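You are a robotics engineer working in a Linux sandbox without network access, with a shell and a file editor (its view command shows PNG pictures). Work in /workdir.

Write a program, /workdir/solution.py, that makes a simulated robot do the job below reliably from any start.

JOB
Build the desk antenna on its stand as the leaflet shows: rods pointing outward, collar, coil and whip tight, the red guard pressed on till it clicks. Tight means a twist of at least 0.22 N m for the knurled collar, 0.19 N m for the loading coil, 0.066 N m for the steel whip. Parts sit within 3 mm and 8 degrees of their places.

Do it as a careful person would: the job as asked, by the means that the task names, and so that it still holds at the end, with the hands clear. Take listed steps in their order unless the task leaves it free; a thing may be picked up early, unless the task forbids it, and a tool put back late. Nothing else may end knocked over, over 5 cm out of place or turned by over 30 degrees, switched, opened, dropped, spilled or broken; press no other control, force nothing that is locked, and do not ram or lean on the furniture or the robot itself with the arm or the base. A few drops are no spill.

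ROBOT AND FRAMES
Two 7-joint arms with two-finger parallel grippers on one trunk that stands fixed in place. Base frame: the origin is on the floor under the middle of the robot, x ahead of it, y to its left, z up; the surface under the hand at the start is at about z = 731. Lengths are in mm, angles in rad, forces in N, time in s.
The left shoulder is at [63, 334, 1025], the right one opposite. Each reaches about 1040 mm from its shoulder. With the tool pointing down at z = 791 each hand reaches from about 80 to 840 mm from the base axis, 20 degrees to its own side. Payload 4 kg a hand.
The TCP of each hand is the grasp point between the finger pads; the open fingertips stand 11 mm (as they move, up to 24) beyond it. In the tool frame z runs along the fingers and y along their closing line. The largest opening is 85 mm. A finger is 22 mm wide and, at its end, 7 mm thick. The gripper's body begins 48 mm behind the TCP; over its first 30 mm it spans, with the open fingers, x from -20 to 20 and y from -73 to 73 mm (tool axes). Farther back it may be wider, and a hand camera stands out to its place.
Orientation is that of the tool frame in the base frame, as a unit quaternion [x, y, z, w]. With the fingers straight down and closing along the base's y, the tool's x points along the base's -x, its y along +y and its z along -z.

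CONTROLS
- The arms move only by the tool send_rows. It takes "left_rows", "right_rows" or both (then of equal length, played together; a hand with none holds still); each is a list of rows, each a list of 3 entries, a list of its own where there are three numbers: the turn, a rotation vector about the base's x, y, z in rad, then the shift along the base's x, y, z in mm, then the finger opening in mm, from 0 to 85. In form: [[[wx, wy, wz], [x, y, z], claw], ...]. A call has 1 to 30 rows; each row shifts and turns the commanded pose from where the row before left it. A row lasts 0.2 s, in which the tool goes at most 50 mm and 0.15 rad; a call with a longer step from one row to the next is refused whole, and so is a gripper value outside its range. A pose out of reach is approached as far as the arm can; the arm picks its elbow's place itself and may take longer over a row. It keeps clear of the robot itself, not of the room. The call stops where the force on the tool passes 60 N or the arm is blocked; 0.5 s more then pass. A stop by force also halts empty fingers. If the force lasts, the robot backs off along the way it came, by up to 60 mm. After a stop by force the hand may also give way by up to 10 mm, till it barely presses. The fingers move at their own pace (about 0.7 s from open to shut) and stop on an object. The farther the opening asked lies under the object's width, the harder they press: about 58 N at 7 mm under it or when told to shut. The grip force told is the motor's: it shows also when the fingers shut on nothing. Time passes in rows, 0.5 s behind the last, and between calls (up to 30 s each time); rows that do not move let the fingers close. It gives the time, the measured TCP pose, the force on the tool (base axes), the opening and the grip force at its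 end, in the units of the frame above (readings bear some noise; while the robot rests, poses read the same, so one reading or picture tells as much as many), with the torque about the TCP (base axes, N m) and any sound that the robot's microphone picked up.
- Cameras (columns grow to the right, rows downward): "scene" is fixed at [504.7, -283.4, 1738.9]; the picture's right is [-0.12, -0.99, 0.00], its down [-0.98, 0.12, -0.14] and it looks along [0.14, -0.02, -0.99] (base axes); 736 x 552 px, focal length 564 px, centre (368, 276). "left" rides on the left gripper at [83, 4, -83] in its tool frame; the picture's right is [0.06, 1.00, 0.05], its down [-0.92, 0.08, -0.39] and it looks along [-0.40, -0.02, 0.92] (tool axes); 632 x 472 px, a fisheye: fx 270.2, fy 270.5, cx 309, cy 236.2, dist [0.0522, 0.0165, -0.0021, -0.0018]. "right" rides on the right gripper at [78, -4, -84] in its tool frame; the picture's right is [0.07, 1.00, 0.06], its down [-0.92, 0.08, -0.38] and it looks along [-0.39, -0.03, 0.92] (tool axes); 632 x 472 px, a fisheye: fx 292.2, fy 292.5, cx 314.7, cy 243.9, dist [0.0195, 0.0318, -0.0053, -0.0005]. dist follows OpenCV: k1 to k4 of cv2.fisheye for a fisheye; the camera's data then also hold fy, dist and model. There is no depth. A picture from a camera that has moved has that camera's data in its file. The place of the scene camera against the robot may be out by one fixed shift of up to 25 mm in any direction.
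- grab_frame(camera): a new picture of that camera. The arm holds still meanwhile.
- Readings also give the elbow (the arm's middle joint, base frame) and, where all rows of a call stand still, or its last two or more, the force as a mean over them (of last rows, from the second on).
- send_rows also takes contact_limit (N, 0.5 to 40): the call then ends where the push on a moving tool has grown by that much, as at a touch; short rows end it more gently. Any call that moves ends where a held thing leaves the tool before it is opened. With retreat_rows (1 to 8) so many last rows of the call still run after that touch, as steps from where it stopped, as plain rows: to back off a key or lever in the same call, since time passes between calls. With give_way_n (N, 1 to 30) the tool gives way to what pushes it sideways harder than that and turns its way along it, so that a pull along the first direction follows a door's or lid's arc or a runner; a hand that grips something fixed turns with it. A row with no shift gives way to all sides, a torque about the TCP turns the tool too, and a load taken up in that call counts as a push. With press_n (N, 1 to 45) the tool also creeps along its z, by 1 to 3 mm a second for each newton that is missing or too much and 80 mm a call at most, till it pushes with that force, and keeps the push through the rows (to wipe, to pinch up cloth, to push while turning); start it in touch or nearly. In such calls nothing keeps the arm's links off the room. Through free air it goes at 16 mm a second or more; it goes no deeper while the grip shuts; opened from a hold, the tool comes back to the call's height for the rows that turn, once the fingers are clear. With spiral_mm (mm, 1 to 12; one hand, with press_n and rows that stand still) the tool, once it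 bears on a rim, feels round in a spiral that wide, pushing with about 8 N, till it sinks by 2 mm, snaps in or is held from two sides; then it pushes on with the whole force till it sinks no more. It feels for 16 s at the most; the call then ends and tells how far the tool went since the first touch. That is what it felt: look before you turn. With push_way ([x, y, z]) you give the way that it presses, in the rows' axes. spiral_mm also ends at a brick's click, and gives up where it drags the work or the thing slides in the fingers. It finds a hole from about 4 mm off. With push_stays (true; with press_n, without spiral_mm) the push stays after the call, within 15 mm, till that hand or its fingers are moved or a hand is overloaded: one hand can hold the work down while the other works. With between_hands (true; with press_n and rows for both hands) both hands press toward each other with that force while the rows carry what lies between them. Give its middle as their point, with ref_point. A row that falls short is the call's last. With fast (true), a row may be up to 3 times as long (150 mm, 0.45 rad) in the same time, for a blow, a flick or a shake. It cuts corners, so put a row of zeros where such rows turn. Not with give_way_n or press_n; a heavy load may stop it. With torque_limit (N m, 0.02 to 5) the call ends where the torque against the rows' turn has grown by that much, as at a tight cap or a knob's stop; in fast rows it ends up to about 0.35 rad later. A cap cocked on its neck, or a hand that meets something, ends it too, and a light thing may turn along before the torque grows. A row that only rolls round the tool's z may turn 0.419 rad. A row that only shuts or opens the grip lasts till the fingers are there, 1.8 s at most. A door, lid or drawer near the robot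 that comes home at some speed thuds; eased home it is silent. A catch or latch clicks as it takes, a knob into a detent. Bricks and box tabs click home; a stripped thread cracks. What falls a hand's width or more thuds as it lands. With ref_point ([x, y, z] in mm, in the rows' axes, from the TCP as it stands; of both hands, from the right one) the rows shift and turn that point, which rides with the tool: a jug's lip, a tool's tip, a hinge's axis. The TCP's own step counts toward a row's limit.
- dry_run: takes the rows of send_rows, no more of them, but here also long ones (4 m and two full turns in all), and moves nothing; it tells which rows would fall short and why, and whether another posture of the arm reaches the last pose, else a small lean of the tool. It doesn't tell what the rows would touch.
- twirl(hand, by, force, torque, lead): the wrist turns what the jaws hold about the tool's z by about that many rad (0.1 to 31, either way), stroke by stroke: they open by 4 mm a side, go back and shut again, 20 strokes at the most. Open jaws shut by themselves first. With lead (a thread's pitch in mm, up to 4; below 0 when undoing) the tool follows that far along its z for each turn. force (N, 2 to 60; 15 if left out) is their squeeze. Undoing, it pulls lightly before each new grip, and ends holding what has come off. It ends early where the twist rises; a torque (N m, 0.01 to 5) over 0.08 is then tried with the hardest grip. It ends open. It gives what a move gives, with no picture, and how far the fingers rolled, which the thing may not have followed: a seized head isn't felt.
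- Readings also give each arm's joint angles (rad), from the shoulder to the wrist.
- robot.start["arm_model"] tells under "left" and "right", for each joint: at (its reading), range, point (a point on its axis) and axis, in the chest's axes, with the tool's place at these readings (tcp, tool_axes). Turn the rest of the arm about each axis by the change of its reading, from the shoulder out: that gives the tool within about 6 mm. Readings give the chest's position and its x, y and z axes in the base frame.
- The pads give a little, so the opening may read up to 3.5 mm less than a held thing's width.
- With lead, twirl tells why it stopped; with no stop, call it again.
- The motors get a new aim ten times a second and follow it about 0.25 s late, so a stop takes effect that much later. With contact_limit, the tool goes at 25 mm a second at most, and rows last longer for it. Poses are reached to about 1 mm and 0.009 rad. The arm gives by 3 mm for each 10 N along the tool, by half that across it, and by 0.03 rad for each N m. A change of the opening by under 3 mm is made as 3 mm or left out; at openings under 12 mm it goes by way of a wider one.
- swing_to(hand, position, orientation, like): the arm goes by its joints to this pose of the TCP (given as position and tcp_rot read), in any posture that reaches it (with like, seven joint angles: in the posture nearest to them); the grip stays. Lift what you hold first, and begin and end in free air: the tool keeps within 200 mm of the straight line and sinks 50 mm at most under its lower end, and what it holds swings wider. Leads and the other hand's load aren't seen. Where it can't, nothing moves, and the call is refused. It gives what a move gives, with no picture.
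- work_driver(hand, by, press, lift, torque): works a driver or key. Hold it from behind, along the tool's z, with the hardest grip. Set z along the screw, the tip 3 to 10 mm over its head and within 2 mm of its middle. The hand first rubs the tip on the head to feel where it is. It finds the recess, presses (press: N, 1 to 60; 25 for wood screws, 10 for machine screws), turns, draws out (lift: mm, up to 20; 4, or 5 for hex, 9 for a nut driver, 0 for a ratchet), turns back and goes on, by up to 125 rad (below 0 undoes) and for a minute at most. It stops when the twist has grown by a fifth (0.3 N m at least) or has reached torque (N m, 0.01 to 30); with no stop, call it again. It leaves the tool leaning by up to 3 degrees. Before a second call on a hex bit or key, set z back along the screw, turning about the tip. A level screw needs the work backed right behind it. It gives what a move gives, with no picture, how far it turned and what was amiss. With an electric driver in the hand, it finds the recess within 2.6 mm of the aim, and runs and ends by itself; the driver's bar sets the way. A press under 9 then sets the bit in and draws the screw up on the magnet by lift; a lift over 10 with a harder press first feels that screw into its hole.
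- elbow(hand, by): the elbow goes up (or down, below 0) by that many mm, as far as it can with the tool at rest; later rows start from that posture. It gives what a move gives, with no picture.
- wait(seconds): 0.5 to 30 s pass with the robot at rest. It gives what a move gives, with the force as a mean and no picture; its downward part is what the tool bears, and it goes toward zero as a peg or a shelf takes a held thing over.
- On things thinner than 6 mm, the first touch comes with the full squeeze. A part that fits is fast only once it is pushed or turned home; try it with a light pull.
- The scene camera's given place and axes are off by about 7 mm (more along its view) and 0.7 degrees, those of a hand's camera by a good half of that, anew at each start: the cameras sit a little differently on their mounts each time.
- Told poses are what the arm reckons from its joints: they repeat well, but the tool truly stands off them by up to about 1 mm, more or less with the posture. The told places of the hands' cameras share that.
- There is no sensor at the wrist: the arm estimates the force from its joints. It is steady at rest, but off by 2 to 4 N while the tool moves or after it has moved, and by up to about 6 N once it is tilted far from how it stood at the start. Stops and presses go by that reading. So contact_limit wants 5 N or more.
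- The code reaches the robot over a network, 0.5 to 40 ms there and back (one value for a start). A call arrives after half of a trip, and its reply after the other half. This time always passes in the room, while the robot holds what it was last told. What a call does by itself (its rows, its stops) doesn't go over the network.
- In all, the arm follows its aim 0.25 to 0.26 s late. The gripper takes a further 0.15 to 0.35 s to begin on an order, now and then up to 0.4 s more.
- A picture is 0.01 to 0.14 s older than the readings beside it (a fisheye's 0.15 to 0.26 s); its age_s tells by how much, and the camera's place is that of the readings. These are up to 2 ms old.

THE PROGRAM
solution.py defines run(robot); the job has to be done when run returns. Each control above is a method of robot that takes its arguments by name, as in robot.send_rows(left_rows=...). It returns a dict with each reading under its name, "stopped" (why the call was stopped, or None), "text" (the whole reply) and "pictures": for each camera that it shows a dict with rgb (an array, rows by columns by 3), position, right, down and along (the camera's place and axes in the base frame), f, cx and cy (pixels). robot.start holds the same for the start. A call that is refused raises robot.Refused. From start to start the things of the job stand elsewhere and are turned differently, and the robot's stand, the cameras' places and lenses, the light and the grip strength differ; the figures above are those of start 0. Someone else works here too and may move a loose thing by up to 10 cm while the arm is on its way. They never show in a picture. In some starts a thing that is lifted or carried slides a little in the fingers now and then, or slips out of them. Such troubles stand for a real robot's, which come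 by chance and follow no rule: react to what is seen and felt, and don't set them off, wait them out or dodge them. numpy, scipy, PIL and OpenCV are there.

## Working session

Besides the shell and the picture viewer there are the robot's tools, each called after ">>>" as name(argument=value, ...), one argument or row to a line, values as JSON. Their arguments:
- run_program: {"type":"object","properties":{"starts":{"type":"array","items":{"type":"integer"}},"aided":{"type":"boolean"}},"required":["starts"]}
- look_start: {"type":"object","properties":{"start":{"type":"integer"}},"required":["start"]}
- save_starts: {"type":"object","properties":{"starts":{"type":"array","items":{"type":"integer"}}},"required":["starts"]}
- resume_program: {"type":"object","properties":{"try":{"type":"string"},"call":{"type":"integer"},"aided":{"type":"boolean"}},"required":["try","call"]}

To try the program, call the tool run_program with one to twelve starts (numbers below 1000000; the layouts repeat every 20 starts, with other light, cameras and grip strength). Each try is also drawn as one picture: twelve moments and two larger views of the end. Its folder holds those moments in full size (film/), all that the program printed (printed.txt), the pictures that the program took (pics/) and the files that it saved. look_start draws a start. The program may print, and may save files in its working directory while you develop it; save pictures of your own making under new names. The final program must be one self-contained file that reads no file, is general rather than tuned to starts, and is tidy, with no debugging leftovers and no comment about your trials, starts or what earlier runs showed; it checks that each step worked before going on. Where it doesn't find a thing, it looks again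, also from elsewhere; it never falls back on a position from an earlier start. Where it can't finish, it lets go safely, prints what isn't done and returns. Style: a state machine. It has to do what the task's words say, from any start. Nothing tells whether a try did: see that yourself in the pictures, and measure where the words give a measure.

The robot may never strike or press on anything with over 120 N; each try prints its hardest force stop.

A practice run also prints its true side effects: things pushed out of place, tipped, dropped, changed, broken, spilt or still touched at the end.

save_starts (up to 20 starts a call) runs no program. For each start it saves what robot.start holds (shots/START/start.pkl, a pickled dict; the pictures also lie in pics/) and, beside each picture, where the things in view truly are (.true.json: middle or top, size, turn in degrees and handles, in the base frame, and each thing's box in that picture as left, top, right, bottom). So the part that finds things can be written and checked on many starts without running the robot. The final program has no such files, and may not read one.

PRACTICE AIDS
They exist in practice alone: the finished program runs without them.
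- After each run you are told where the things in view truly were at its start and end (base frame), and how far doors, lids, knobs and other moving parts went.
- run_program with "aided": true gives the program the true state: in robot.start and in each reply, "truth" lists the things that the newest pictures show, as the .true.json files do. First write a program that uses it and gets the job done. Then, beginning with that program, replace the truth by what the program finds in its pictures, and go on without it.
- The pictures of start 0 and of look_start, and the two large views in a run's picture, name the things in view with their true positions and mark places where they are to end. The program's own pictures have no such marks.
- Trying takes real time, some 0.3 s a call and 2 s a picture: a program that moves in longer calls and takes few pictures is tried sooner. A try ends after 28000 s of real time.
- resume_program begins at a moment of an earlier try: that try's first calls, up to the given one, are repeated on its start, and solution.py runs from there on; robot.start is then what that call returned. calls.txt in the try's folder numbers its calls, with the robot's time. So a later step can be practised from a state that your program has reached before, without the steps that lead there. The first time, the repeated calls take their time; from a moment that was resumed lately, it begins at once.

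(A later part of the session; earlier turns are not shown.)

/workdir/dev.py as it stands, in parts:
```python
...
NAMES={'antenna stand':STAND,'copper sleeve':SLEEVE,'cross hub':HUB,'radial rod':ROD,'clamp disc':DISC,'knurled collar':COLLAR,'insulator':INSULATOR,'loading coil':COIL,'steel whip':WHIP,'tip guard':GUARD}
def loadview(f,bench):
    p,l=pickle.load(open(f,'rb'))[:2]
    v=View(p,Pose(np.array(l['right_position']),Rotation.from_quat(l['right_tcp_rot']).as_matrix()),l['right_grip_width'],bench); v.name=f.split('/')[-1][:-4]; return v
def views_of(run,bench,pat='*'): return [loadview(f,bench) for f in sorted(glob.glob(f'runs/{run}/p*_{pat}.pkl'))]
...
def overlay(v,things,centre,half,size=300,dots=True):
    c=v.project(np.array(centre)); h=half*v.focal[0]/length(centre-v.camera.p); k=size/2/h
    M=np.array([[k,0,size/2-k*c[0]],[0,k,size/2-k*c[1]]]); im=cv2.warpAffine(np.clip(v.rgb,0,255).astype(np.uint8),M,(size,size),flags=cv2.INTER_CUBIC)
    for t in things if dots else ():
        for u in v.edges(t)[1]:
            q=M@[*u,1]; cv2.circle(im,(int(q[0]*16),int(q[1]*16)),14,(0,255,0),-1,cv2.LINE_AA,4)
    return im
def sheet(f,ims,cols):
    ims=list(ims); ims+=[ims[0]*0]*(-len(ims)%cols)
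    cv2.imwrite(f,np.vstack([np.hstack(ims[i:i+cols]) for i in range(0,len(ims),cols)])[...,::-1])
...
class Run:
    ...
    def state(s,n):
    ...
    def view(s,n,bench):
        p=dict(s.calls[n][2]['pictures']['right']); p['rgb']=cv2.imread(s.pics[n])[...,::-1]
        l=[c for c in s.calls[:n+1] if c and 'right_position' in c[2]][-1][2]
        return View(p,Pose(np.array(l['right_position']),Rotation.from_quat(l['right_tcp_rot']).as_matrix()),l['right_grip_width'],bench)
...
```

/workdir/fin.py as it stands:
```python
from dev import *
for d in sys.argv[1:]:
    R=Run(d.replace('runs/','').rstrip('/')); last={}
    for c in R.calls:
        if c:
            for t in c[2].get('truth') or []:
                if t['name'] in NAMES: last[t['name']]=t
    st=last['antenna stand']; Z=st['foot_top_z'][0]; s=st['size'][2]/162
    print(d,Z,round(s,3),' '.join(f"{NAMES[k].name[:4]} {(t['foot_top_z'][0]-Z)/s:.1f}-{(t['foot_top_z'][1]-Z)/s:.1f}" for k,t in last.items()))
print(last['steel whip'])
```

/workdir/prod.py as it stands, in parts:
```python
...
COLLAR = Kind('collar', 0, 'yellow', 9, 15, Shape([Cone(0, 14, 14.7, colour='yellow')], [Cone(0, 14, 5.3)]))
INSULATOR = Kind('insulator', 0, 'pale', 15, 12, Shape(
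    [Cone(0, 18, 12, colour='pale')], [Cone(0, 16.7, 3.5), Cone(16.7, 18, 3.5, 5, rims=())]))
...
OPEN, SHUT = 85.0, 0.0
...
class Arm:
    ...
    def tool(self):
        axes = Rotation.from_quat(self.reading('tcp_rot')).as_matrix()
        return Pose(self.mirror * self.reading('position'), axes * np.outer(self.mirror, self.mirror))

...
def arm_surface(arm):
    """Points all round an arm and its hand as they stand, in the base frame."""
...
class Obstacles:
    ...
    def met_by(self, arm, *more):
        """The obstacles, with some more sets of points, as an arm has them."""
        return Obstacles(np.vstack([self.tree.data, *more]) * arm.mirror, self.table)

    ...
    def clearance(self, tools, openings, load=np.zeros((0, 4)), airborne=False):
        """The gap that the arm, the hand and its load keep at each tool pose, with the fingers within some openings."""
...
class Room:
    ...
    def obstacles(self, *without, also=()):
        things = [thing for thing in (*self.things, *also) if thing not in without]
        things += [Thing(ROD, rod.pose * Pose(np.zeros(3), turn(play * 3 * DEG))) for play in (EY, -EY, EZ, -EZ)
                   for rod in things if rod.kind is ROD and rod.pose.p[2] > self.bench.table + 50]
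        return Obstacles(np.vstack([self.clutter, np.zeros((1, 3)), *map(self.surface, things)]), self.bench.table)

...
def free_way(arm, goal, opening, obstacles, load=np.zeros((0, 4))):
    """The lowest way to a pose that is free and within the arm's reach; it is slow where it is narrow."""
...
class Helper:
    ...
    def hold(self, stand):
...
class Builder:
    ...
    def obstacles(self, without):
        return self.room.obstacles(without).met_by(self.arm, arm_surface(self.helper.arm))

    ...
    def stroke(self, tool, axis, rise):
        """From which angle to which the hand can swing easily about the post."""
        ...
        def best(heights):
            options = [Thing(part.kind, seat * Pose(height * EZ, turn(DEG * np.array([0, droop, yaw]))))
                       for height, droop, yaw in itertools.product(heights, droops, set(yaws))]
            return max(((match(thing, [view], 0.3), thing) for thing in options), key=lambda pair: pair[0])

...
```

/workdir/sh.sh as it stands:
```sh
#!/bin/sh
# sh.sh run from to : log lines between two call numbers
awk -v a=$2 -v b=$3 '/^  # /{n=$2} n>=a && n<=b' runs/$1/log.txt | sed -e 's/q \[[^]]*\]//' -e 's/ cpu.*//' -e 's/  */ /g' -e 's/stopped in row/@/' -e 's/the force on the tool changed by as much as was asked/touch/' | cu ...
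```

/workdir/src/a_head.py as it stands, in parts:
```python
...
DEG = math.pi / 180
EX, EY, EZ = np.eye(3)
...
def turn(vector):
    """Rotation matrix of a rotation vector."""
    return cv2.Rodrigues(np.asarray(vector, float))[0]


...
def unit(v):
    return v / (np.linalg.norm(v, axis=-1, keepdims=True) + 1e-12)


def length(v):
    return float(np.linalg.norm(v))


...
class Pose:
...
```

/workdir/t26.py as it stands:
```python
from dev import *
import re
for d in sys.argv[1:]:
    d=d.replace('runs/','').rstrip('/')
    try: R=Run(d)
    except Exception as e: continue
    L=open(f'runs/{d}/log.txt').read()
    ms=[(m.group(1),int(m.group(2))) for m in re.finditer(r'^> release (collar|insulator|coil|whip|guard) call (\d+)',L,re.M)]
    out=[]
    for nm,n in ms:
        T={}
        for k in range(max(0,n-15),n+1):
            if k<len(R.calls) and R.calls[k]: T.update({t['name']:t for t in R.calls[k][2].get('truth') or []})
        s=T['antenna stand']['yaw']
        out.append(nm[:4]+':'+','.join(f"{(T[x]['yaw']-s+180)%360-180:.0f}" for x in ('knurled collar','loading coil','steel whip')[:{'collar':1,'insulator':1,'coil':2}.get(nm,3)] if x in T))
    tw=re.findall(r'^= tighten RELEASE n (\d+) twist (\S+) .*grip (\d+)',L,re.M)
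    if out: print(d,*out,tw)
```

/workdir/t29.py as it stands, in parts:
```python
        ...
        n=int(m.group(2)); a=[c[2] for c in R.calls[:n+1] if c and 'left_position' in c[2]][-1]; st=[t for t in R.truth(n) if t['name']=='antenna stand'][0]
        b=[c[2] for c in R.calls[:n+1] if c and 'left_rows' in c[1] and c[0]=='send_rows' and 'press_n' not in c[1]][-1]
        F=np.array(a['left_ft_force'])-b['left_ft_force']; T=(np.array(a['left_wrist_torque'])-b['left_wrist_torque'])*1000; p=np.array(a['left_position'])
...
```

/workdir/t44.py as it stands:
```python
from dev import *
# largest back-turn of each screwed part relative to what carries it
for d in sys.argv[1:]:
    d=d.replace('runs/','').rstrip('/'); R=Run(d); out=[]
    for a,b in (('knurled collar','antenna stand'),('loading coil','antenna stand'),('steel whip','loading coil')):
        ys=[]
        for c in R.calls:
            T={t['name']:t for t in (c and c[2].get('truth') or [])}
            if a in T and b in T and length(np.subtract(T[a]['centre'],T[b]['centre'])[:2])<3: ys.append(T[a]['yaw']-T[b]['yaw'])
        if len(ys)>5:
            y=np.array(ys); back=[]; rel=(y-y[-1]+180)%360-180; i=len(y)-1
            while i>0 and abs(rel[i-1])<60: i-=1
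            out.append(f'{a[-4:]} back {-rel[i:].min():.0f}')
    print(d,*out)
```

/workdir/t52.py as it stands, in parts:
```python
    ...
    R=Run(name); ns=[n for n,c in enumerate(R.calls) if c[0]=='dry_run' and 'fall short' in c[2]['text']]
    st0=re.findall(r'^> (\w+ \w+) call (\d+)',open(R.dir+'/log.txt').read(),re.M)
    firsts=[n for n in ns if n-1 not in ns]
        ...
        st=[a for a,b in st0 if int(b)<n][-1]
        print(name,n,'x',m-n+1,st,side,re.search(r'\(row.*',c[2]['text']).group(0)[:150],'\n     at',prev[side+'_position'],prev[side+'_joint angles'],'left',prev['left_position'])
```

```bash
cd /workdir && cat > t54.py <<'E'
from dev import *
import re
def setreply(B,R,n):
    a=[c for c in R.calls[:n+1] if c and 'right_position' in c[2]][-1][2]; B.arm.reply=B.helper.arm.reply=a
def path_of(arm,rows):
    P=[arm.tool]
    for w,d,_ in rows: P.append(Pose(P[-1].p+np.array(d)*arm.mirror,turn(np.array(w)*arm.mirror*arm.mirror[1])@P[-1].R))
    return P
if sys.argv[1]=='hit':
    for name,ns in (('028_start112',[1053,639,700,900]),('028_start101',[385,285]),('028_start100',[272,400,800,1151,1812])):
        R=Run(name)
        for n in ns:
            B=R.state(n); setreply(B,R,n-1); H=B.helper
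            ob=Obstacles(arm_surface(B.arm)*H.arm.mirror,0); P=path_of(H.arm,R.calls[n][1]['left_rows'])
            print(name,n,len(ob.tree.data),R.calls[n][2]['text'][:110].replace('\n',' ')); print('   ',ob.clearance(P,SHUT).round().astype(int))
    sys.exit()
for d in sys.argv[1:]:
    R=Run(d[5:]); log=open(d+'/log.txt').read()
    for kind,n in re.findall(r'^> steady (\w+) call (\d+)',log,re.M):
        n=int(n); B=R.state(n); H=B.helper; got=[]
        class Done(Exception): pass
        def follow(path,**k): got.append(path); raise Done
        H.arm.follow=follow; t=time.time()
        try: H.hold(B.stand)
        except Done: pass
        out=f'{d[5:]} {kind} {time.time()-t:.0f}s '+(f'n{len(got[0])} top {max(p.p[2] for p in got[0]):.0f} end {got[0][-1].p.round()}' if got else 'NONE')
        m=[int(x) for x in re.findall(r'^> screw \w+ call (\d+)',log,re.M) if int(x)>=n]
        if m:
            B=R.state(m[0]); out+=f' | was {B.helper.arm.tool.p.round()} arc {np.array(B.arc)/DEG} now {np.array(B.stroke(B.target*B.hold,B.target.p,0))/DEG}'
        m=[int(x) for x in re.findall(r'^> release \w+ call (\d+)',log,re.M) if int(x)>=n]
        if m:
            B=R.state(m[0]); setreply(B,R,m[0]+2); H=B.helper; a=dict(H.arm.reply); tool=H.arm.tool
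            if tool.p[2]<900:
                a['left_position']=tool(-120*EZ)*H.arm.mirror+8*EZ; H.arm.reply=a; t=time.time()
                try: out+=f' | out n{len(free_way(H.arm,H.ASIDE,SHUT,B.room.obstacles().met_by(H.arm,arm_surface(B.arm))))}'
                except NoWay: out+=' | NO WAY OUT'
        print(out,flush=True)
E
python3 t54.py hit; (python3 t54.py runs/028* > /tmp/a.txt 2>&1 &) ; python3 t54.py runs/027*; sleep 20; cat /tmp/a.txt
```

```text
028_start112 1053 2048 clock: 1072.3 left_position: [450.0, -283.2, 1069.3] left_tcp_rot: [0.797, -0.034, 0.501, 0.336] left_ft_force
    [30 30 30 30 30 30 30 30 30 30 30 30 30 30 29  1 -7 -7 -8  2 29 30 30 30 30 30 30 30 30]
028_start112 639 2048 left hand would fall short: row 15, 16, 17 (row 15: the arm would meet the other arm; short by 21.0 mm and 0.0
    [ 30  30  30  30  30  30  30  30  30  30  30  30  30  27  -4 -10 -15 -14  -8  -7 -12   9  30]
028_start112 700 2048 left hand would fall short: row 11, 12, 13, 14, 15, 16 (row 11: the arm would meet the other arm; short by 41.
    [ 30  30  30  30  30  30  30  30  30  30  -7 -14 -41 -21  -8   7  30]
028_start112 900 2048 left hand would fall short: row 18, 19, 20, 21, 22, 23, 24 (row 18: the arm would meet the other arm; short by
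    [ 30  30  30  30  30  30  30  30  30  30  30  30  30  30  30  30  16  -5 -20 -13  -8   0  15  28  30  30]
028_start101 385 1917 clock: 658.3 left_position: [528.5, -350.3, 1078.8] left_tcp_rot: [0.73, -0.372, 0.573, -0.03] left_ft_force: 
    [ 30  30  30  30  30  30  30  30  30  30  19  -2 -24 -39 -55 -26  -6  10  30  30  30  30  30  30  30  30  30  30  30  30  30]
028_start101 285 1903 clock: 474.5 left_position: [613.6, -389.0, 797.9] left_tcp_rot: [0.731, -0.373, 0.571, -0.031] left_ft_force:
    [ 30  30  30  30  30  30  30  30  30  30  30  30  30  30  30  30  10 -11   1   8  28  30  30  30  30  30  30  30  30  30]
028_start100 272 1938 left hand would fall short: row 10, 11, 12 (row 10: the arm would meet the other arm; short by 7.0 mm and 0.01
    [ 30  30  30  30  30  30  30  30  22  -3 -15 -54 -54 -54 -44 -50 -38  -8]
028_start100 400 1938 left hand would fall short: row 13, 14, 15, 16, 17 (row 13: the arm would meet the other arm; short by 12.0 mm
    [ 30  30  30  30  30  30  30  30  30  23  -1 -10 -39 -48 -47 -36 -18   9]
028_start100 800 1938 left hand would fall short: row 13, 14, 15, 16, 17, 18 (row 13: the arm would meet the other arm; short by 37.
    [ 30  30  30  30  30  30  30  30  30  21  -4 -17 -35 -55 -50 -50 -49 -32 -12 -12]
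028_start100 1151 1985 left hand would fall short: row 12, 13, 14, 15, 16, 17 (row 12: the arm would meet the other arm; short by 37.
    [ 30  30  30  30  30  30  30  30  19  12  -6 -52 -50 -50 -50 -55 -40  -9]
028_start100 1812 2016 left hand would fall short: row 12, 13, 14, 15, 16, 17 (row 12: the arm would meet the other arm; short by 7.0
    [ 30  30  30  30  30  30  30  30  30  30  30  -9 -47 -47 -48 -41  -8  15]
027_start15 collar 1s n36 top 1080 end [610. 367. 802.] | was [624. 372. 784.] arc [ 110. -120.] now [ 110. -120.] | out n27
027_start15 coil 1s n36 top 1080 end [610. 365. 802.] | was [623. 369. 784.] arc [180. -50.] now [180. -50.] | out n27
027_start15 whip 1s n34 top 1080 end [609. 363. 802.] | was [623. 369. 784.] arc [130. -70.] now [130. -70.] | out n27
027_start16 collar 1s n31 top 1080 end [553. 265. 807.] | was [565. 271. 789.] arc [  90. -140.] now [  90. -140.] | out n19
027_start16 coil 1s n44 top 1080 end [579. 245. 811.] | was [583. 255. 790.] arc [180. -50.] now [180. -50.] | out n23
027_start16 whip 1s n44 top 1081 end [580. 244. 811.] | was [585. 254. 790.] arc [140. -90.] now [140. -90.] | out n23
027_start17 collar 1s n35 top 1080 end [658. 277. 802.] | was [658. 290. 784.] arc [  90. -140.] now [  90. -140.] | out n24
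027_start17 coil 1s n33 top 1079 end [664. 274. 802.] | was [662. 288. 784.] arc [180. -40.] now [180. -40.] | out n22
027_start17 whip 1s n33 top 1080 end [660. 273. 802.] | was [659. 287. 784.] arc [160. -70.] now [160. -70.] | out n22
027_start18 collar 1s n44 top 1080 end [705. 273. 806.] | was [707. 287. 787.] arc [180. -50.] now [180. -50.] | out n29
027_start18 coil 1s n44 top 1080 end [705. 270. 806.] | was [707. 283. 788.] arc [110. -60.] now [110. -60.] | out n29
027_start18 whip 1s n44 top 1080 end [703. 269. 806.] | was [705. 282. 787.] arc [ 70. -80.] now [ 70. -80.] | out n29
027_start19 collar 1s n29 top 1080 end [629. 397. 792.] | was [645. 401. 778.] arc [140. -90.] now [140. -90.] | out n23
027_start19 coil 1s n36 top 1080 end [638. 386. 799.] | was [649. 392. 780.] arc [  90. -140.] now [  90. -140.] | out n22
027_start19 whip 1s n36 top 1080 end [635. 386. 799.] | was [648. 391. 780.] arc [120. -70.] now [120. -70.] | out n22
027_start3 collar 2s n31 top 1080 end [635. 187. 802.] | was [639. 200. 784.] arc [180. -50.] now [180. -50.] | out n18
027_start3 coil 2s n33 top 1080 end [635. 187. 802.] | was [639. 199. 784.] arc [150. -80.] now [150. -80.] | out n18
027_start3 whip 2s n31 top 1080 end [635. 187. 802.] | was [639. 199. 783.] arc [140. -90.] now [140. -90.] | out n18
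027_start4 collar 2s n39 top 1080 end [671. 272. 789.] | was [680. 280. 770.] arc [  40. -180.] now [  40. -180.] | out n22
027_start4 coil 1s n27 top 1080 end [662. 279. 784.] | was [678. 280. 770.] arc [  60. -110.] now [  60. -110.] | out n21
027_start4 whip 1s n27 top 1080 end [660. 279. 784.] | was [676. 280. 770.] arc [ 80. -70.] now [ 80. -70.] | out n21
027_start7 collar 2s n39 top 1080 end [659. 237. 799.] | was [730. 180. 785.] arc [ 110. -120.] now [ 110. -120.] | out n23
027_start7 coil 2s n36 top 1081 end [657. 235. 799.] | was [673. 232. 784.] arc [ 90. -70.] now [ 90. -70.] | out n21
027_start7 whip 5s n35 top 1080 end [660. 236. 804.] | was [671. 233. 784.] arc [ 70. -80.] now [ 70. -80.] | out n21
027_start9 collar 1s n38 top 1080 end [480. 353. 792.] | was [475. 368. 776.] arc [ 120. -110.] now [ 120. -110.] | out n28
027_start9 coil 1s n38 top 1080 end [479. 352. 792.] | was [473. 366. 776.] arc [170. -60.] now [170. -60.] | out n28
027_start9 whip 1s n38 top 1080 end [478. 350. 792.] | was [472. 364. 776.] arc [180. -50.] now [180. -50.] | out n28
028_start100 collar 8s n41 top 1080 end [571. -47. 793.] | was [575. -29. 776.] arc [  50. -180.] now [  50. -180.] | out n27
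028_start100 coil 9s n34 top 1080 end [539.  50. 794.] | was [551.  41. 776.] arc [180. -50.] now [180. -50.] | out n27
028_start100 whip 4s n32 top 1079 end [541.  44. 798.] | was [553.  38. 777.] arc [  70. -120.] now [ 70. -60.] | out n16
028_start101 collar 3s n40 top 1080 end [622. 383. 803.] | was [628. 392. 782.] arc [180. -50.] now [180. -50.] | out n25
028_start102 collar 1s n38 top 1080 end [538. 262. 788.] | was [526. 274. 771.] arc [180. -50.] now [180. -50.] | out n20
028_start102 coil 1s n36 top 1081 end [539. 260. 788.] | was [529. 271. 771.] arc [  50. -180.] now [  50. -180.] | out n20
028_start102 whip 2s n44 top 1080 end [447. 278. 793.] | was [527. 271. 771.] arc [180. -50.] now [180. -50.] | out n22
028_start104 collar 2s n39 top 1080 end [670. 273. 789.] | was [679. 281. 770.] arc [ 120. -110.] now [ 120. -110.] | out n26
028_start104 coil 1s n31 top 1080 end [662. 280. 784.] | was [677. 282. 770.] arc [100. -60.] now [100. -60.] | out n26
028_start104 whip 1s n27 top 1080 end [660. 279. 784.] | was [675. 280. 770.] arc [ 80. -70.] now [ 80. -70.] | out n26
028_start105 collar 1s n43 top 1080 end [640. 397. 799.] | was [644. 410. 780.] arc [  60. -170.] now [  60. -170.] | out n27
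028_start105 coil 1s n45 top 1080 end [646. 391. 799.] | was [649. 405. 780.] arc [  70. -160.] now [  70. -160.] | out n28
028_start105 whip 1s n35 top 1080 end [652. 382. 794.] | was [656. 396. 780.] arc [ 10. -70.] now [ 10. -70.] | out n26
028_start106 collar 1s n46 top 1080 end [550. 237. 801.] | was [550. 250. 783.] arc [  80. -150.] now [  80. -150.] | out n32
028_start106 coil 1s n32 top 1080 end [569. 233. 801.] | was [566. 247. 783.] arc [ 100. -130.] now [ 100. -130.] | out n21
028_start106 whip 2s n36 top 1080 end [560. 231. 801.] | was [559. 246. 783.] arc [180. -50.] now [180. -50.] | out n21
028_start108 collar 1s n27 top 1080 end [608. 360. 796.] | was [610. 375. 781.] arc [  70. -160.] now [  70. -160.] | out n24
028_start108 coil 1s n27 top 1080 end [606. 358. 796.] | was [608. 374. 781.] arc [150. -80.] now [150. -80.] | out n24
028_start108 whip 1s n27 top 1080 end [604. 357. 796.] | was [606. 372. 781.] arc [180. -50.] now [180. -50.] | out n23
028_start111 collar 1s n34 top 1081 end [601. 418. 804.] | was [612. 426. 786.] arc [  80. -150.] now [  80. -150.] | out n23
028_start112 collar 1s n36 top 1080 end [535. 365. 795.] | was [548. 368. 777.] arc [180. -50.] now [180. -50.] | out n23
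028_start112 coil 1s n36 top 1080 end [534. 364. 795.] | was [547. 368. 776.] arc [180. -50.] now [180. -50.] | out n23
028_start112 whip 6s n41 top 1080 end [532. 364. 795.] | was [544. 368. 776.] arc [180. -50.] now [180. -50.] | out n23
028_start112 whip 1s n36 top 1079 end [532. 364. 795.] | was [544. 368. 776.] arc [180. -50.] now [180. -50.] | out n23
```

```bash
cd /workdir && W=200 ./sh.sh 028_start111 515 1000 | grep -v -e 'pic$' -e '^ # ' | head -90; python3 fin.py runs/028_start104 | tail -16
```

```text
> carry insulator call 517
! SLID insulator call 519 [-473.8 292.9 -484.8] t73
! SLID insulator call 520 [ -141.1 -1047.6 -431.9] t0
! INJECTED DROP insulator call 520 height 182
insulator, carry: the part slipped out of the fingers
> recover insulator call 521
> search insulator call 523
 match look_alike insulator 0.24
 match look_alike insulator 0.22
 match look_alike insulator 0.18
 match look_alike insulator 0.07
= settle_pose insulator 0.23 [ 129.4 -555.2 753.6] [10. 0. -0.]
 match look_alike insulator 0.05
= examine True
= search [ 129.4 -555.2 753.6] up [10. 0. -0.] insu[108.7 632.5 737.6] y22 t0
> choose insulator call 552
= choose insulator [ 129.4 -555.2 753.6] mount=True cost 9.7 lean 55>35 open+16
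> pick insulator call 552
 match pick insulator 0.29
insulator, pick: the fingers shut to 0 mm instead of 25
> recover insulator call 560
> search insulator call 562
 match look_alike insulator 0.0
= settle_pose insulator 0.18 [ 202.3 -409.5 755.1] [10. -0. -0.5]
= examine False
 match look_alike insulator 0.0
= settle_pose insulator 0.19 [ 231.6 -279.4 761.7] [9.9 0. 1.6]
= examine False
 match look_alike insulator 0.06
= settle_pose insulator 0.34 [ 128.7 -557.9 753.6] [10. -0. -0.]
 match look_alike insulator 0.05
= examine True
= search [ 128.7 -557.9 753.6] up [10. -0. -0.] insu[107.9 629.7 737.6] y22 t0
> choose insulator call 613
= choose insulator [ 128.7 -557.9 753.6] mount=False cost 3.8 lean 40>50 open+16
> pick insulator call 613
 match pick insulator 0.22
insulator, pick: the fingers shut to 0 mm instead of 25
> recover insulator call 622
> search insulator call 624
 match look_alike insulator 0.0
= settle_pose insulator 0.24 [ 207.4 -392. 753.8] [10. 0. -1.]
 match look_alike insulator 0.0
= examine True
= search [ 207.4 -392. 753.8] up [10. 0. -1.] insu[186.6 795.5 736.9] y22 t0
> choose insulator call 646
= choose insulator [ 207.4 -392. 753.8] mount=True cost 20.8 lean 61>35 open+16
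> pick insulator call 646
 match pick insulator 0.0
insulator, pick: the insulator is no longer where it was
> recover insulator call 650
> search insulator call 652
 match look_alike insulator 0.14
 match look_alike insulator 0.09
= settle_pose insulator 0.48 [ 773.6 -639.4 780.1] [10. -0. -0.7]
 match look_alike insulator 0.07
= examine True
= search [ 773.6 -639.4 780.1] up [10. -0. -0.7] insu[752.8 548.2 763.5] y22 t0
> choose insulator call 692
= choose guard [ 739.2 -653.7 748.5] mount=False cost 3.6 lean 15>15 open+16
> pick insulator call 692
 match pick guard 0.56
> set_down insulator call 701
! SLID guard call 703 [-0.3 -1.8 0.9] t90
= update_hold [0.4 0. 0.6] guar[ 0.8 0.7 -1.1] y-11 t90
= lower above -0.6 [ 451.5 -607.7 747.7]
> choose insulator call 708
insulator, choose: no way to take hold of the insulator
> recover insulator call 708
> search insulator call 708
 match look_alike insulator 0.01
= settle_pose insulator 0.12 [ 453.3 -601.2 742.9] [1.6 0. 9.9]
= examine False
 match look_alike insulator 0.08
= settle_pose insulator 0.32 [ 753.5 -697. 768.4] [ 9.9 -0. 1.3]
 match look_alike insulator 0.13
= examine False
 match look_alike insulator 0.1
= settle_pose insulator 0.3 [878.6 -35.1 744.9] [ 3.2 -0. 9.5]
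 match look_alike insulator 0.12
= examine True
= search [878.6 -35.1 744.9] up [ 3.2 -0. 9.5] insu[ 848.2 1151.9 738. ] y22 t0
> choose insulator call 797
= choose insulator [878.6 -35.1 744.9] mount=False cost 19.3 lean 63>45 open+16
> pick insulator call 797
 match pick insulator 0.28
insulator, pick: the arm does not reach its aim
> recover insulator call 808
> search insulator call 810
 match look_alike insulator 0.22
runs/028_start104 729.0 1.012 stan 0.0-162.0 slee 21.7-74.1 hub 76.1-94.8 rod 80.0-106.7 disc 106.7-120.5 insu 134.3-153.1 coll 120.5-134.3 coil 153.1-204.5 whip -3.0-19.8 guar -3.0-16.8
{'name': 'steel whip', 'centre': [651.0, -563.0, 737.0], 'size': [16.0, 16.0, 94.0], 'yaw': 124.0, 'tilt': 90, 'foot_top_z': [726.0, 749.0]}
```

```bash
cd /workdir && cat > t55.py <<'E'
from dev import *
R=Run(sys.argv[1]); name=sys.argv[2]; last=None
for n,c in enumerate(R.calls):
    if not c: continue
    for t in c[2].get('truth') or []:
        if t['name']==name:
            p=np.array(t['centre'])
            if last is None or length(p-last)>3:
                print(n,c[0],c[2].get('clock'),p,t['tilt'],t['yaw'],'tcp',c[2].get('right_position'),c[2].get('right_grip_width')); last=p
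E
python3 t55.py 028_start111 insulator | head -70
```

```text
0 start 0.0 [ 573. -297.  751.] 0 156.0 tcp [257.5, -380.5, 1052.1] 85.1
517 send_rows 891.8 [ 573. -298.  796.] 0 156.0 tcp [572.7, -297.8, 812.8] 25.5
519 send_rows 896.9 [ 171. -142.  448.] 73 -101.0 tcp [645.5, -434.6, 949.6] 36.1
520 send_rows 898.2 [   30. -1190.    16.] 0 22.0 tcp [645.6, -435.0, 949.5] 0.0
```

```bash
cd /workdir; cat fin.py; python3 t55.py 028_start104 'steel whip' | tail -22;  python3 t55.py 028_start104 'tip guard' | tail -12; W=200 ./sh.sh 028_start104 1300 1510 | grep -v -e 'pic$' -e '^ # ' -e 'match in_place' | head -90
```

```text
from dev import *
for d in sys.argv[1:]:
    R=Run(d.replace('runs/','').rstrip('/')); last={}
    for c in R.calls:
        if c:
            for t in c[2].get('truth') or []:
                if t['name'] in NAMES: last[t['name']]=t
    st=last['antenna stand']; Z=st['foot_top_z'][0]; s=st['size'][2]/162
    print(d,Z,round(s,3),' '.join(f"{NAMES[k].name[:4]} {(t['foot_top_z'][0]-Z)/s:.1f}-{(t['foot_top_z'][1]-Z)/s:.1f}" for k,t in last.items()))
print(last['steel whip'])
0 start 0.0 [ 707. -605.  782.] 0 -87.0 tcp [436.9, -583.7, 1023.6] 85.0
1302 send_rows 1864.5 [ 707. -606.  827.] 0 -87.0 tcp [705.0, -605.4, 821.1] 16.0
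1305 send_rows 1867.3 [ 651. -563.  737.] 90 124.0 tcp [714.1, -506.7, 957.9] 26.5
0 start 0.0 [ 762. -443.  736.] 90 123.0 tcp [436.9, -583.7, 1023.6] 85.0
124 send_rows 248.2 [ 762. -442.  781.] 90 25.0 tcp [762.8, -443.6, 802.2] 14.4
126 send_rows 251.5 [ 552. -459.  767.] 89 -19.0 tcp [551.5, -460.5, 786.9] 14.0
128 send_rows 252.3 [ 552. -459.  759.] 89 -19.0 tcp [551.6, -460.4, 778.1] 14.0
129 send_rows 255.6 [ 552. -459.  736.] 89 -19.0 tcp [551.8, -460.7, 755.6] 14.0
 match <genexpr> whip holder 0.29
 match <genexpr> whip holder 0.06
 match <genexpr> whip holder 0.08
 match <genexpr> whip holder 0.09
 match <genexpr> whip holder 0.1
> carry whip call 1303
= stroke [ 50. -40.]
! SLID whip call 1305 [ -65.4 -57.2 -226.7] t90
! INJECTED DROP whip call 1306 height 79
whip, carry: the part slipped out of the fingers
> recover whip call 1307
> search whip call 1309
 match look_alike whip 0.11
= settle_pose whip 0.36 [ 689.8 -537.7 736.9] [10. -0. 0.]
 match look_alike whip 0.11
= examine True
= search [ 689.8 -537.7 736.9] up [10. -0. 0.] whip[ 0.2 -0.6 -0.1] y124 t90
> choose whip call 1327
= choose whip [ 689.8 -537.7 736.9] mount=False cost 35.0 lean 38>55 open+16
> pick whip call 1327
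 match pick whip 0.48
 match <genexpr> whip holder 0.0
 match <genexpr> whip holder 0.01
 match <genexpr> whip holder 0.01
 match <genexpr> whip holder 0.0
 match <genexpr> whip holder 0.0
> set_down whip call 1343
= update_hold [-4. 1.1 -1.6] 
= lower above 2.1 [ 487.9 -568.2 730.8]
= lower above 2.1 [ 487.8 -567.8 730.8]
> choose whip call 1351
= choose whip [ 487.8 -567.8 728.8] mount=True cost 0.5 lean 15>15 open+16
> pick whip call 1351
 match pick whip 0.5
 match <genexpr> whip holder 0.0
 match <genexpr> whip holder 0.0
 match <genexpr> whip holder 0.0
 match <genexpr> whip holder 0.0
 match <genexpr> whip holder 0.0
> carry whip call 1367
= stroke [ 50. -40.]
= update_hold [ 0.2 -0.1 -0.8] 
= locate_stand True [ 736.2 -296.2 728.8] 
> insert whip call 1371
= lower above 2.6 [ 736.2 -296.4 929.9]
> steady whip call 1372
= locate_stand True [ 736.5 -295.9 728.8] 
= stroke [ 80. -70.]
= steady 29 [675.1 279.9 770.3] z[ 9.3 2. -3. ] x[1.6 5.3 8.3] F[ 4.5 0.9 14.9] q[1.183, 1.442, 0.387, 0.948, 1.618, 0.628, -1.923]
> screw whip call 1378
= screw -0.07 turns 0.33 above 2.4 
> screw whip call 1381
= locate_stand True [ 736.2 -295.3 728.8] 
= screw 0.09 turns 0.75 above 2.0 
> screw whip call 1388
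= locate_stand True [ 735.2 -295.6 728.8] 
= screw -0.02 turns 1.17 above 1.7 
> screw whip call 1395
= locate_stand True [ 735.7 -295.2 728.8] 
= screw -0.02 turns 1.58 above 1.4 
> screw whip call 1402
= locate_stand True [ 735.6 -295.7 728.8] 
= screw -0.12 turns 2.00 above 1.0 
> screw whip call 1409
= locate_stand True [ 735.2 -295.3 728.8] 
= screw 0.01 turns 2.42 above 0.7 
> screw whip call 1415
= locate_stand True [ 735.1 -295.3 728.8] 
= screw 0.11 turns 2.83 above 0.4 
> screw whip call 1421
= locate_stand True [ 735.2 -295.7 728.8] 
= screw -0.11 turns 3.25 above 0.0 
> screw whip call 1427
= locate_stand True [ 735.1 -295.4 728.8] 
= screw 0.08 turns 3.66 above 0.0 
> tighten whip call 1434
= locate_stand True [ 734.1 -295.8 728.8] 
= locate_stand True [ 735. -295. 728.8] 
= locate_stand True [ 735. -294.9 728.8] 
= locate_stand True [ 734.8 -295. 728.8] 
= locate_stand True [ 734.7 -295.2 728.8] 
= tighten RELEASE n 5 twist 0.25 last3 0.29 sd 0.074 grip 94 
> release whip call 1460
= release 
> check whip call 1467
= locate_stand True [ 734.7 -295.1 728.8] 
whip: in place
> choose guard call 1468
= choose guard [ 549.7 -468.7 735.9] mount=True cost 4.5 lean 35>55 open+16
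> pick guard call 1468
```

```bash
cd /workdir && ls runs/028_start104 runs/028_start104/film | head -40; tail -5 runs/028_start104/log.txt | cut -c1-200; python3 - <<'E'
from dev import *
R=Run('028_start104')
print([(n,len(c[2].get('truth') or [])) for n,c in enumerate(R.calls) if 1322<n<1345])
print({k:str(v)[:200] for k,v in R.calls[1342][2].items() if k not in('pictures',)})
E
```

```text
runs/028_start104:
calls.txt
film
film.png
log.txt
pics
printed.txt
replies.pkl
snap
solution.py

runs/028_start104/film:
00_0s.png
01_51s.png
02_128s.png
03_234s.png
04_358s.png
05_553s.png
06_764s.png
07_1102s.png
08_1290s.png
09_1592s.png
10_1863s.png
11_2182s.png
> choose guard call 1507 cpu 305 wall 2573
= choose None
> withdraw guard call 1507 cpu 305 wall 2573
  # 1509 2181.8 10 [ 600.1 -563.5 1058.7] F [ 0.7 -0.2  0.4] T -0.08 w 85.0 0 q [ 0.1 -0.   1.7  0. ]   
The antenna is built.
[(1323, 16), (1324, 16), (1325, 16), (1326, 16), (1327, 16), (1328, 16), (1329, 16), (1330, 16), (1331, 16), (1332, 16), (1333, 16), (1334, 16), (1335, 16), (1336, 0), (1337, 0), (1338, 0), (1339, 0), (1340, 0), (1341, 0), (1342, 0), (1343, 0), (1344, 0)]
{'stopped': 'None', 'text': 'clock: 1918.7\nleft_position: [471.0, 438.8, 1080.0]\nleft_tcp_rot: [0.988, 0.085, 0.126, 0.006]\nleft_ft_force: [-0.6, 1.6, -0.8]\nleft_wrist_torque: [-0.18, 0.09, -0.05]\nleft_grip_width: 0.0\nleft_grip_f', 'clock': '1918.7', 'left_position': '[471.0, 438.8, 1080.0]', 'left_tcp_rot': '[0.988, 0.085, 0.126, 0.006]', 'left_ft_force': '[-0.6, 1.6, -0.8]', 'left_wrist_torque': '[-0.18, 0.09, -0.05]', 'left_grip_width': '0.0', 'left_grip_force': '48.3', 'left_joint angles': '[0.068, 0.096, 0.426, 1.688, -0.131, 1.127, 0.222]', 'left_elbow': '[103.0, 333.0, 1443.0]', 'right_position': '[619.0, -590.5, 800.3]', 'right_tcp_rot':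 '[0.915, 0.242, 0.245, -0.209]', 'right_ft_force': '[0.6, 0.1, 2.3]', 'right_wrist_torque': '[-0.18, 0.15, -0.11]', 'right_grip_width': '4.3', 'right_grip_force': '90.1', 'right_joint angles': '[-0.984, 1.117, -0.534, 1.164, -0.208, 1.009, 1.349]', 'right_elbow': '[262.9, -646.9, 1212.1]', "right joints allow a turn about the tool's z of": '[4.887, -2.443]', 'chest position': '[-0.1, -0.1, 1024.9]', 'chest axes': '[[1.0, 0.0, 0.0], [0.0, 1.0, 0.0], [0.0, 0.0, 1.0]]', 'stops so far': '2', 'truth': '[]'}
```

View /workdir/runs/028_start104/film.png

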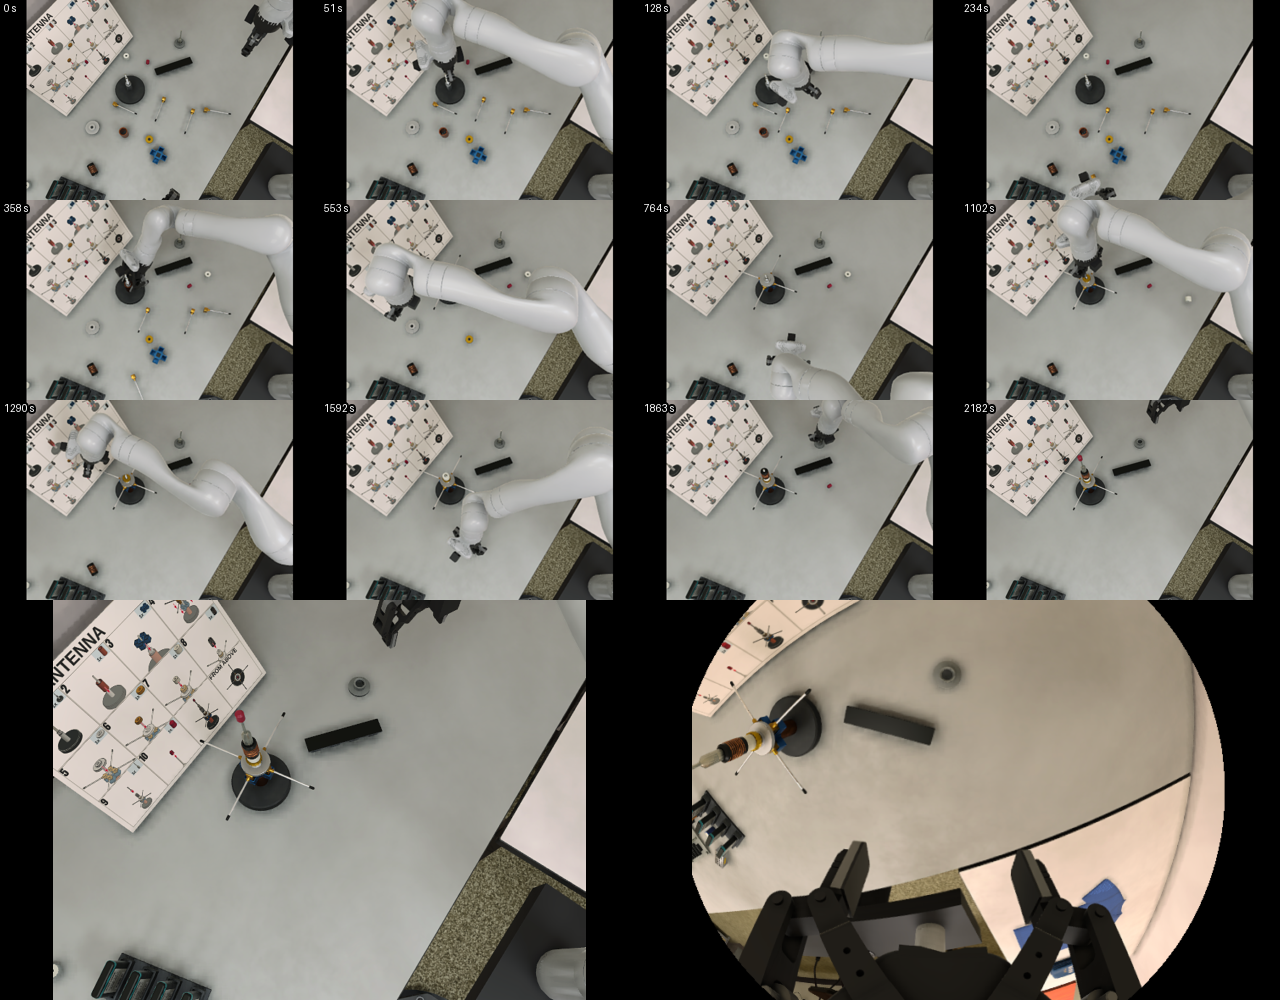

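```bash
cd /workdir && cat > fin.py <<'E'
from dev import *
for d in sys.argv[1:]:
    R=Run(d.replace('runs/','').rstrip('/')); last={}; ln=0
    for n,c in enumerate(R.calls):
        if c:
            for t in c[2].get('truth') or []:
                if t['name'] in NAMES: last[t['name']]=t; ln=n
    st=last['antenna stand']; Z=st['foot_top_z'][0]; s=st['size'][2]/162
    print(d[5:],len(R.calls)-1-ln,' '.join(f"{NAMES[k].name[:4]} {(t['foot_top_z'][0]-Z)/s:.0f}"+(f"/t{t['tilt']}" if t['tilt']>2 else '') for k,t in last.items()))
E
python3 fin.py runs/028*; python3 t26.py runs/028* | cut -c1-200 | head -40; python3 t44.py runs/028* | cut -c1-200
```

```text
028_start100 0 stan 0 slee 23 hub 77 rod 81 disc 106 insu 135 coll 120 coil 153 whip 196 guar 279
028_start101 0 stan 0 slee 22 hub 77 rod 81 disc 107 insu 0 coll 121/t180 coil 0/t90 whip 7 guar 0/t90
028_start102 0 stan 0 slee 22 hub 77 rod 80 disc 107 insu 134/t180 coll 120 coil 152 whip 196 guar 278
028_start103 0 stan 0 slee 0 hub 0 rod 0 disc 0 insu 0 coll 0 coil 0/t90 whip 6 guar 0/t90
028_start104 174 stan 0 slee 22 hub 76 rod 80 disc 107 insu 134 coll 121 coil 153 whip -3/t90 guar -3/t87
028_start105 0 stan 0 slee 22 hub 77 rod 80 disc 106 insu 134 coll 120 coil 152 whip 195 guar 278
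028_start106 0 stan 0 slee 22 hub 76 rod 80 disc 106 insu 134/t180 coll 120/t180 coil 152 whip 195 guar 277
028_start108 0 stan 0 slee 23 hub 77 rod 80 disc 107 insu 135 coll 121/t180 coil 153 whip 197 guar 279
028_start111 0 stan 0 slee 22 hub 76 rod 80 disc 106 insu -692 coll 121 coil 0 whip 6 guar -2/t90
028_start112 0 stan 0 slee 23 hub 76 rod 80 disc 106 insu 134 coll 120 coil 153 whip 196 guar 278
028_start100 coll:76 insu:75 coil:72,91 whip:72,91,-111 guar:72,91,-111 [('5', '0.29', '45'), ('3', '0.46', '45'), ('1', '0.47', '44')]
028_start101 coll:51 [('3', '0.52', '48')]
028_start102 coll:-171 insu:-171 coil:-171,66 whip:-164,62,-68 guar:-163,63,-67 [('3', '0.52', '57'), ('4', '0.50', '57'), ('13', '0.13', '56')]
028_start100 llar back -0 coil back -0 whip back -0
028_start101 llar back -0
028_start102 llar back 10 coil back 1 whip back -0
028_start103
028_start104 llar back -0 coil back -0
028_start105 llar back 1 coil back 1 whip back -0
028_start106 llar back -0 coil back -0 whip back -0
028_start108 llar back 3 coil back -0 whip back -0
028_start111 llar back -0
028_start112 llar back -0 coil back -0 whip back -0Traceback (most recent call last):
  File "/workdir/t26.py", line 14, in <module>
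    s=T['antenna stand']['yaw']
      ~^^^^^^^^^^^^^^^^^
KeyError: 'antenna stand'
```

```bash
cd /workdir && cat > t56.py <<'E'
from dev import *
import re
ims=[]
for name,kind in (('028_start102',INSULATOR),('028_start106',INSULATOR),('028_start106',COLLAR),('028_start108',COLLAR)):
    R=Run(name); tn=[k for k,v in NAMES.items() if v is kind][0]; B=R.state(len(R.calls)-1); best={}
    for n in R.pics:
        p=R.calls[n][2]['pictures']['right']
        for t in R.calls[n][2].get('truth') or []:
            if t['name']==tn and t['foot_top_z'][0]<B.bench.table+5:
                d=np.array(t['centre'])-p['position']; cos=-unit(d)[2]
                if unit(d)@p['along']>0.85: best.setdefault(round(t['tilt']/90),[]).append((length(d)/cos**2,n,t['centre']))
    for k in (0,2):
        l=sorted(best.get(k,[]))[:3]; print(name,kind.name,k,[(round(a),n) for a,n,c in l])
        row=[overlay(R.view(n,B.bench),[],np.array(c),22,210) for a,n,c in l]; ims+=row+[np.zeros((210,210,3),np.uint8)]*(3-len(row))
sheet('v/flip.png',ims,6)
E
python3 t56.py; sed -n '/^def rests/,$p' src/e_find.py
```

```text
028_start102 insulator 0 [(143, 655), (159, 648), (181, 652)]
028_start102 insulator 2 [(158, 679), (181, 676), (240, 684)]
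028_start106 insulator 0 [(188, 511), (205, 504), (320, 271)]
028_start106 insulator 2 [(163, 535), (191, 532), (191, 528)]
028_start106 collar 0 [(211, 260), (215, 254), (465, 14)]
028_start106 collar 2 [(155, 284), (187, 277), (188, 281)]
028_start108 collar 0 [(194, 260), (204, 405), (215, 109)]
028_start108 collar 2 [(161, 479), (176, 473), (181, 476)]
def rests(kind):
    """The sides of a thing that may be on top."""
    if kind in (HUB, DISC, GUARD):
        return [EZ, EX, -EZ]
    return {FULL_HOLDER: [EZ], ROD: [EZ, EY, -EY, -EZ, EX]}.get(kind, [EZ, EX])


def detect_anywhere(kind, views, known):
    """Things of a kind in any pose, from blobs of the first picture that the others show too, but for known things."""
    view, bench, found = views[0], views[0].bench, []
    alike = [thing for thing in known if thing.kind.colour == kind.colour or {thing.kind, kind} < {SLEEVE, COIL, GUARD}]
    pixels = [blobs(kind, one.without(alike), lambda points: points[:, 0] > 0, 6) for one in views]
    for pixel in pixels[0]:
        points = np.array([view.on_level(pixel, bench.table + height) for height in range(3, 220, 3)])
        misses = [np.linalg.norm(other.project(points)[:, None] - theirs, axis=2).min(1)
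                  for other, theirs in zip(views[1:], pixels[1:]) if len(theirs)]
        support = sum(np.exp(-(miss / (3 + 0.3 * kind.size)) ** 2) for miss in misses) - (points[:, 2] - bench.table) / 700
        if support.max() < 0.3:
            continue
        point = points[support.argmax()]
        for score, thing in guesses(kind, view, pixel, rests(kind), point[2], 3):
            if score > 0.12:
                found.append((match(fit(thing, views, ANYHOW, (5, 3, 2)), views), thing))
    return [pair for pair in distinct(found + [(1.0, thing) for thing in alike], bench) if pair[1] not in alike]


def settle_pose(thing, views):
    """Finds a part's pose in close pictures, and returns the match."""
    bench, kind = views[0].bench, thing.kind
    middle = middle_of(thing, bench)
    options = [Thing(kind, thing.pose)]
    options += [one for view in views for _, one in guesses(kind, view, view.project(middle), rests(kind), middle[2])]
    best = max((fit_over_table(one, views, ANYHOW, (10, 7, *COARSE[1:])) for one in options), key=lambda one: match(one, views))
    if kind not in (ROD, WHIP) and (len(rests(kind)) > 2 or best.pose.R[2, 2] < 0.7):
        orient(best, views, ANYHOW)
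    if kind.folds == 0 and abs(best.pose.R[2, 2]) < 0.99:
        best.pose = best.pose * Pose(np.zeros(3), turn(bearing(best.pose.R[2]) * EZ))
    up = max([EX, EY, EZ, -EX, -EY, -EZ], key=lambda side: side @ best.pose.R[2])
    if angle_between(up, best.pose.R[2]) < 8 * DEG:
        flat = Thing(kind, best.pose.turned(turn_onto(best.pose.R @ up, EZ), middle_of(best, bench)))
        above = flat.pose(kind.shape.hull * bench.scale)[:, 2].min() - bench.table
        flat.pose = flat.pose.shifted(-above * (above < 3) * EZ)
        fit(flat, views, ON_TABLE if above < 3 else UPRIGHT, FINE)
        best = flat if match(flat, views) > 0.88 * match(best, views) else best
    thing.pose = best.pose
    return match(thing, views)


def find_stand(views):
    """The stand, with a first measure of the table's height and the kit's size; None if it is not there."""
    bench, best = views[0].bench, (0.8 * SEEN, None, Bench())
    seeds = [(length(view.on_level(pixel, bench.table) - view.camera.p), view.on_level(pixel, bench.table + STAND.height))
             for view in views for pixel in blobs(STAND, view, lambda points: within_bench(points[:, 0], points[:, 1]), 2)]
    places = distinct([(-far, Thing(STAND, Pose(place - STAND.height * EZ))) for far, place in seeds], bench)
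    for _, stand in places:
        vars(bench).update(vars(Bench()))
        near = nearest_views(views, stand.pose.p, 5)
        if len(near) > 1:
            calibrate(bench, [stand], near, (14, 10, 7, 4, 3), mount=False)
            if 0.85 < bench.scale < 1.15 and match(stand, near) > best[0]:
                best = match(stand, near), stand, copy.copy(bench)
    vars(bench).update(vars(best[2]))
    return best[1]


def square_up(stand, views):
    """Finds how the square on the post is turned."""
    near = nearest_views(views, stand.pose(84 * EZ), 8)
    options = [Thing(STAND, Pose(stand.pose.p, turn(yaw * DEG * EZ))) for yaw in range(0, 90, 6)]
    stand.pose = fit(max(options, key=lambda one: match(one, near)), near, ON_TABLE, (2, 1.5, 1.5)).pose


def distinct(found, bench):
    kept = []
    for score, thing in sorted(found, key=lambda pair: -pair[0]):
        if all(length(middle_of(thing, bench) - middle_of(other, bench)) > thing.kind.size for _, other in kept):
            kept.append((score, thing))
    return kept
```

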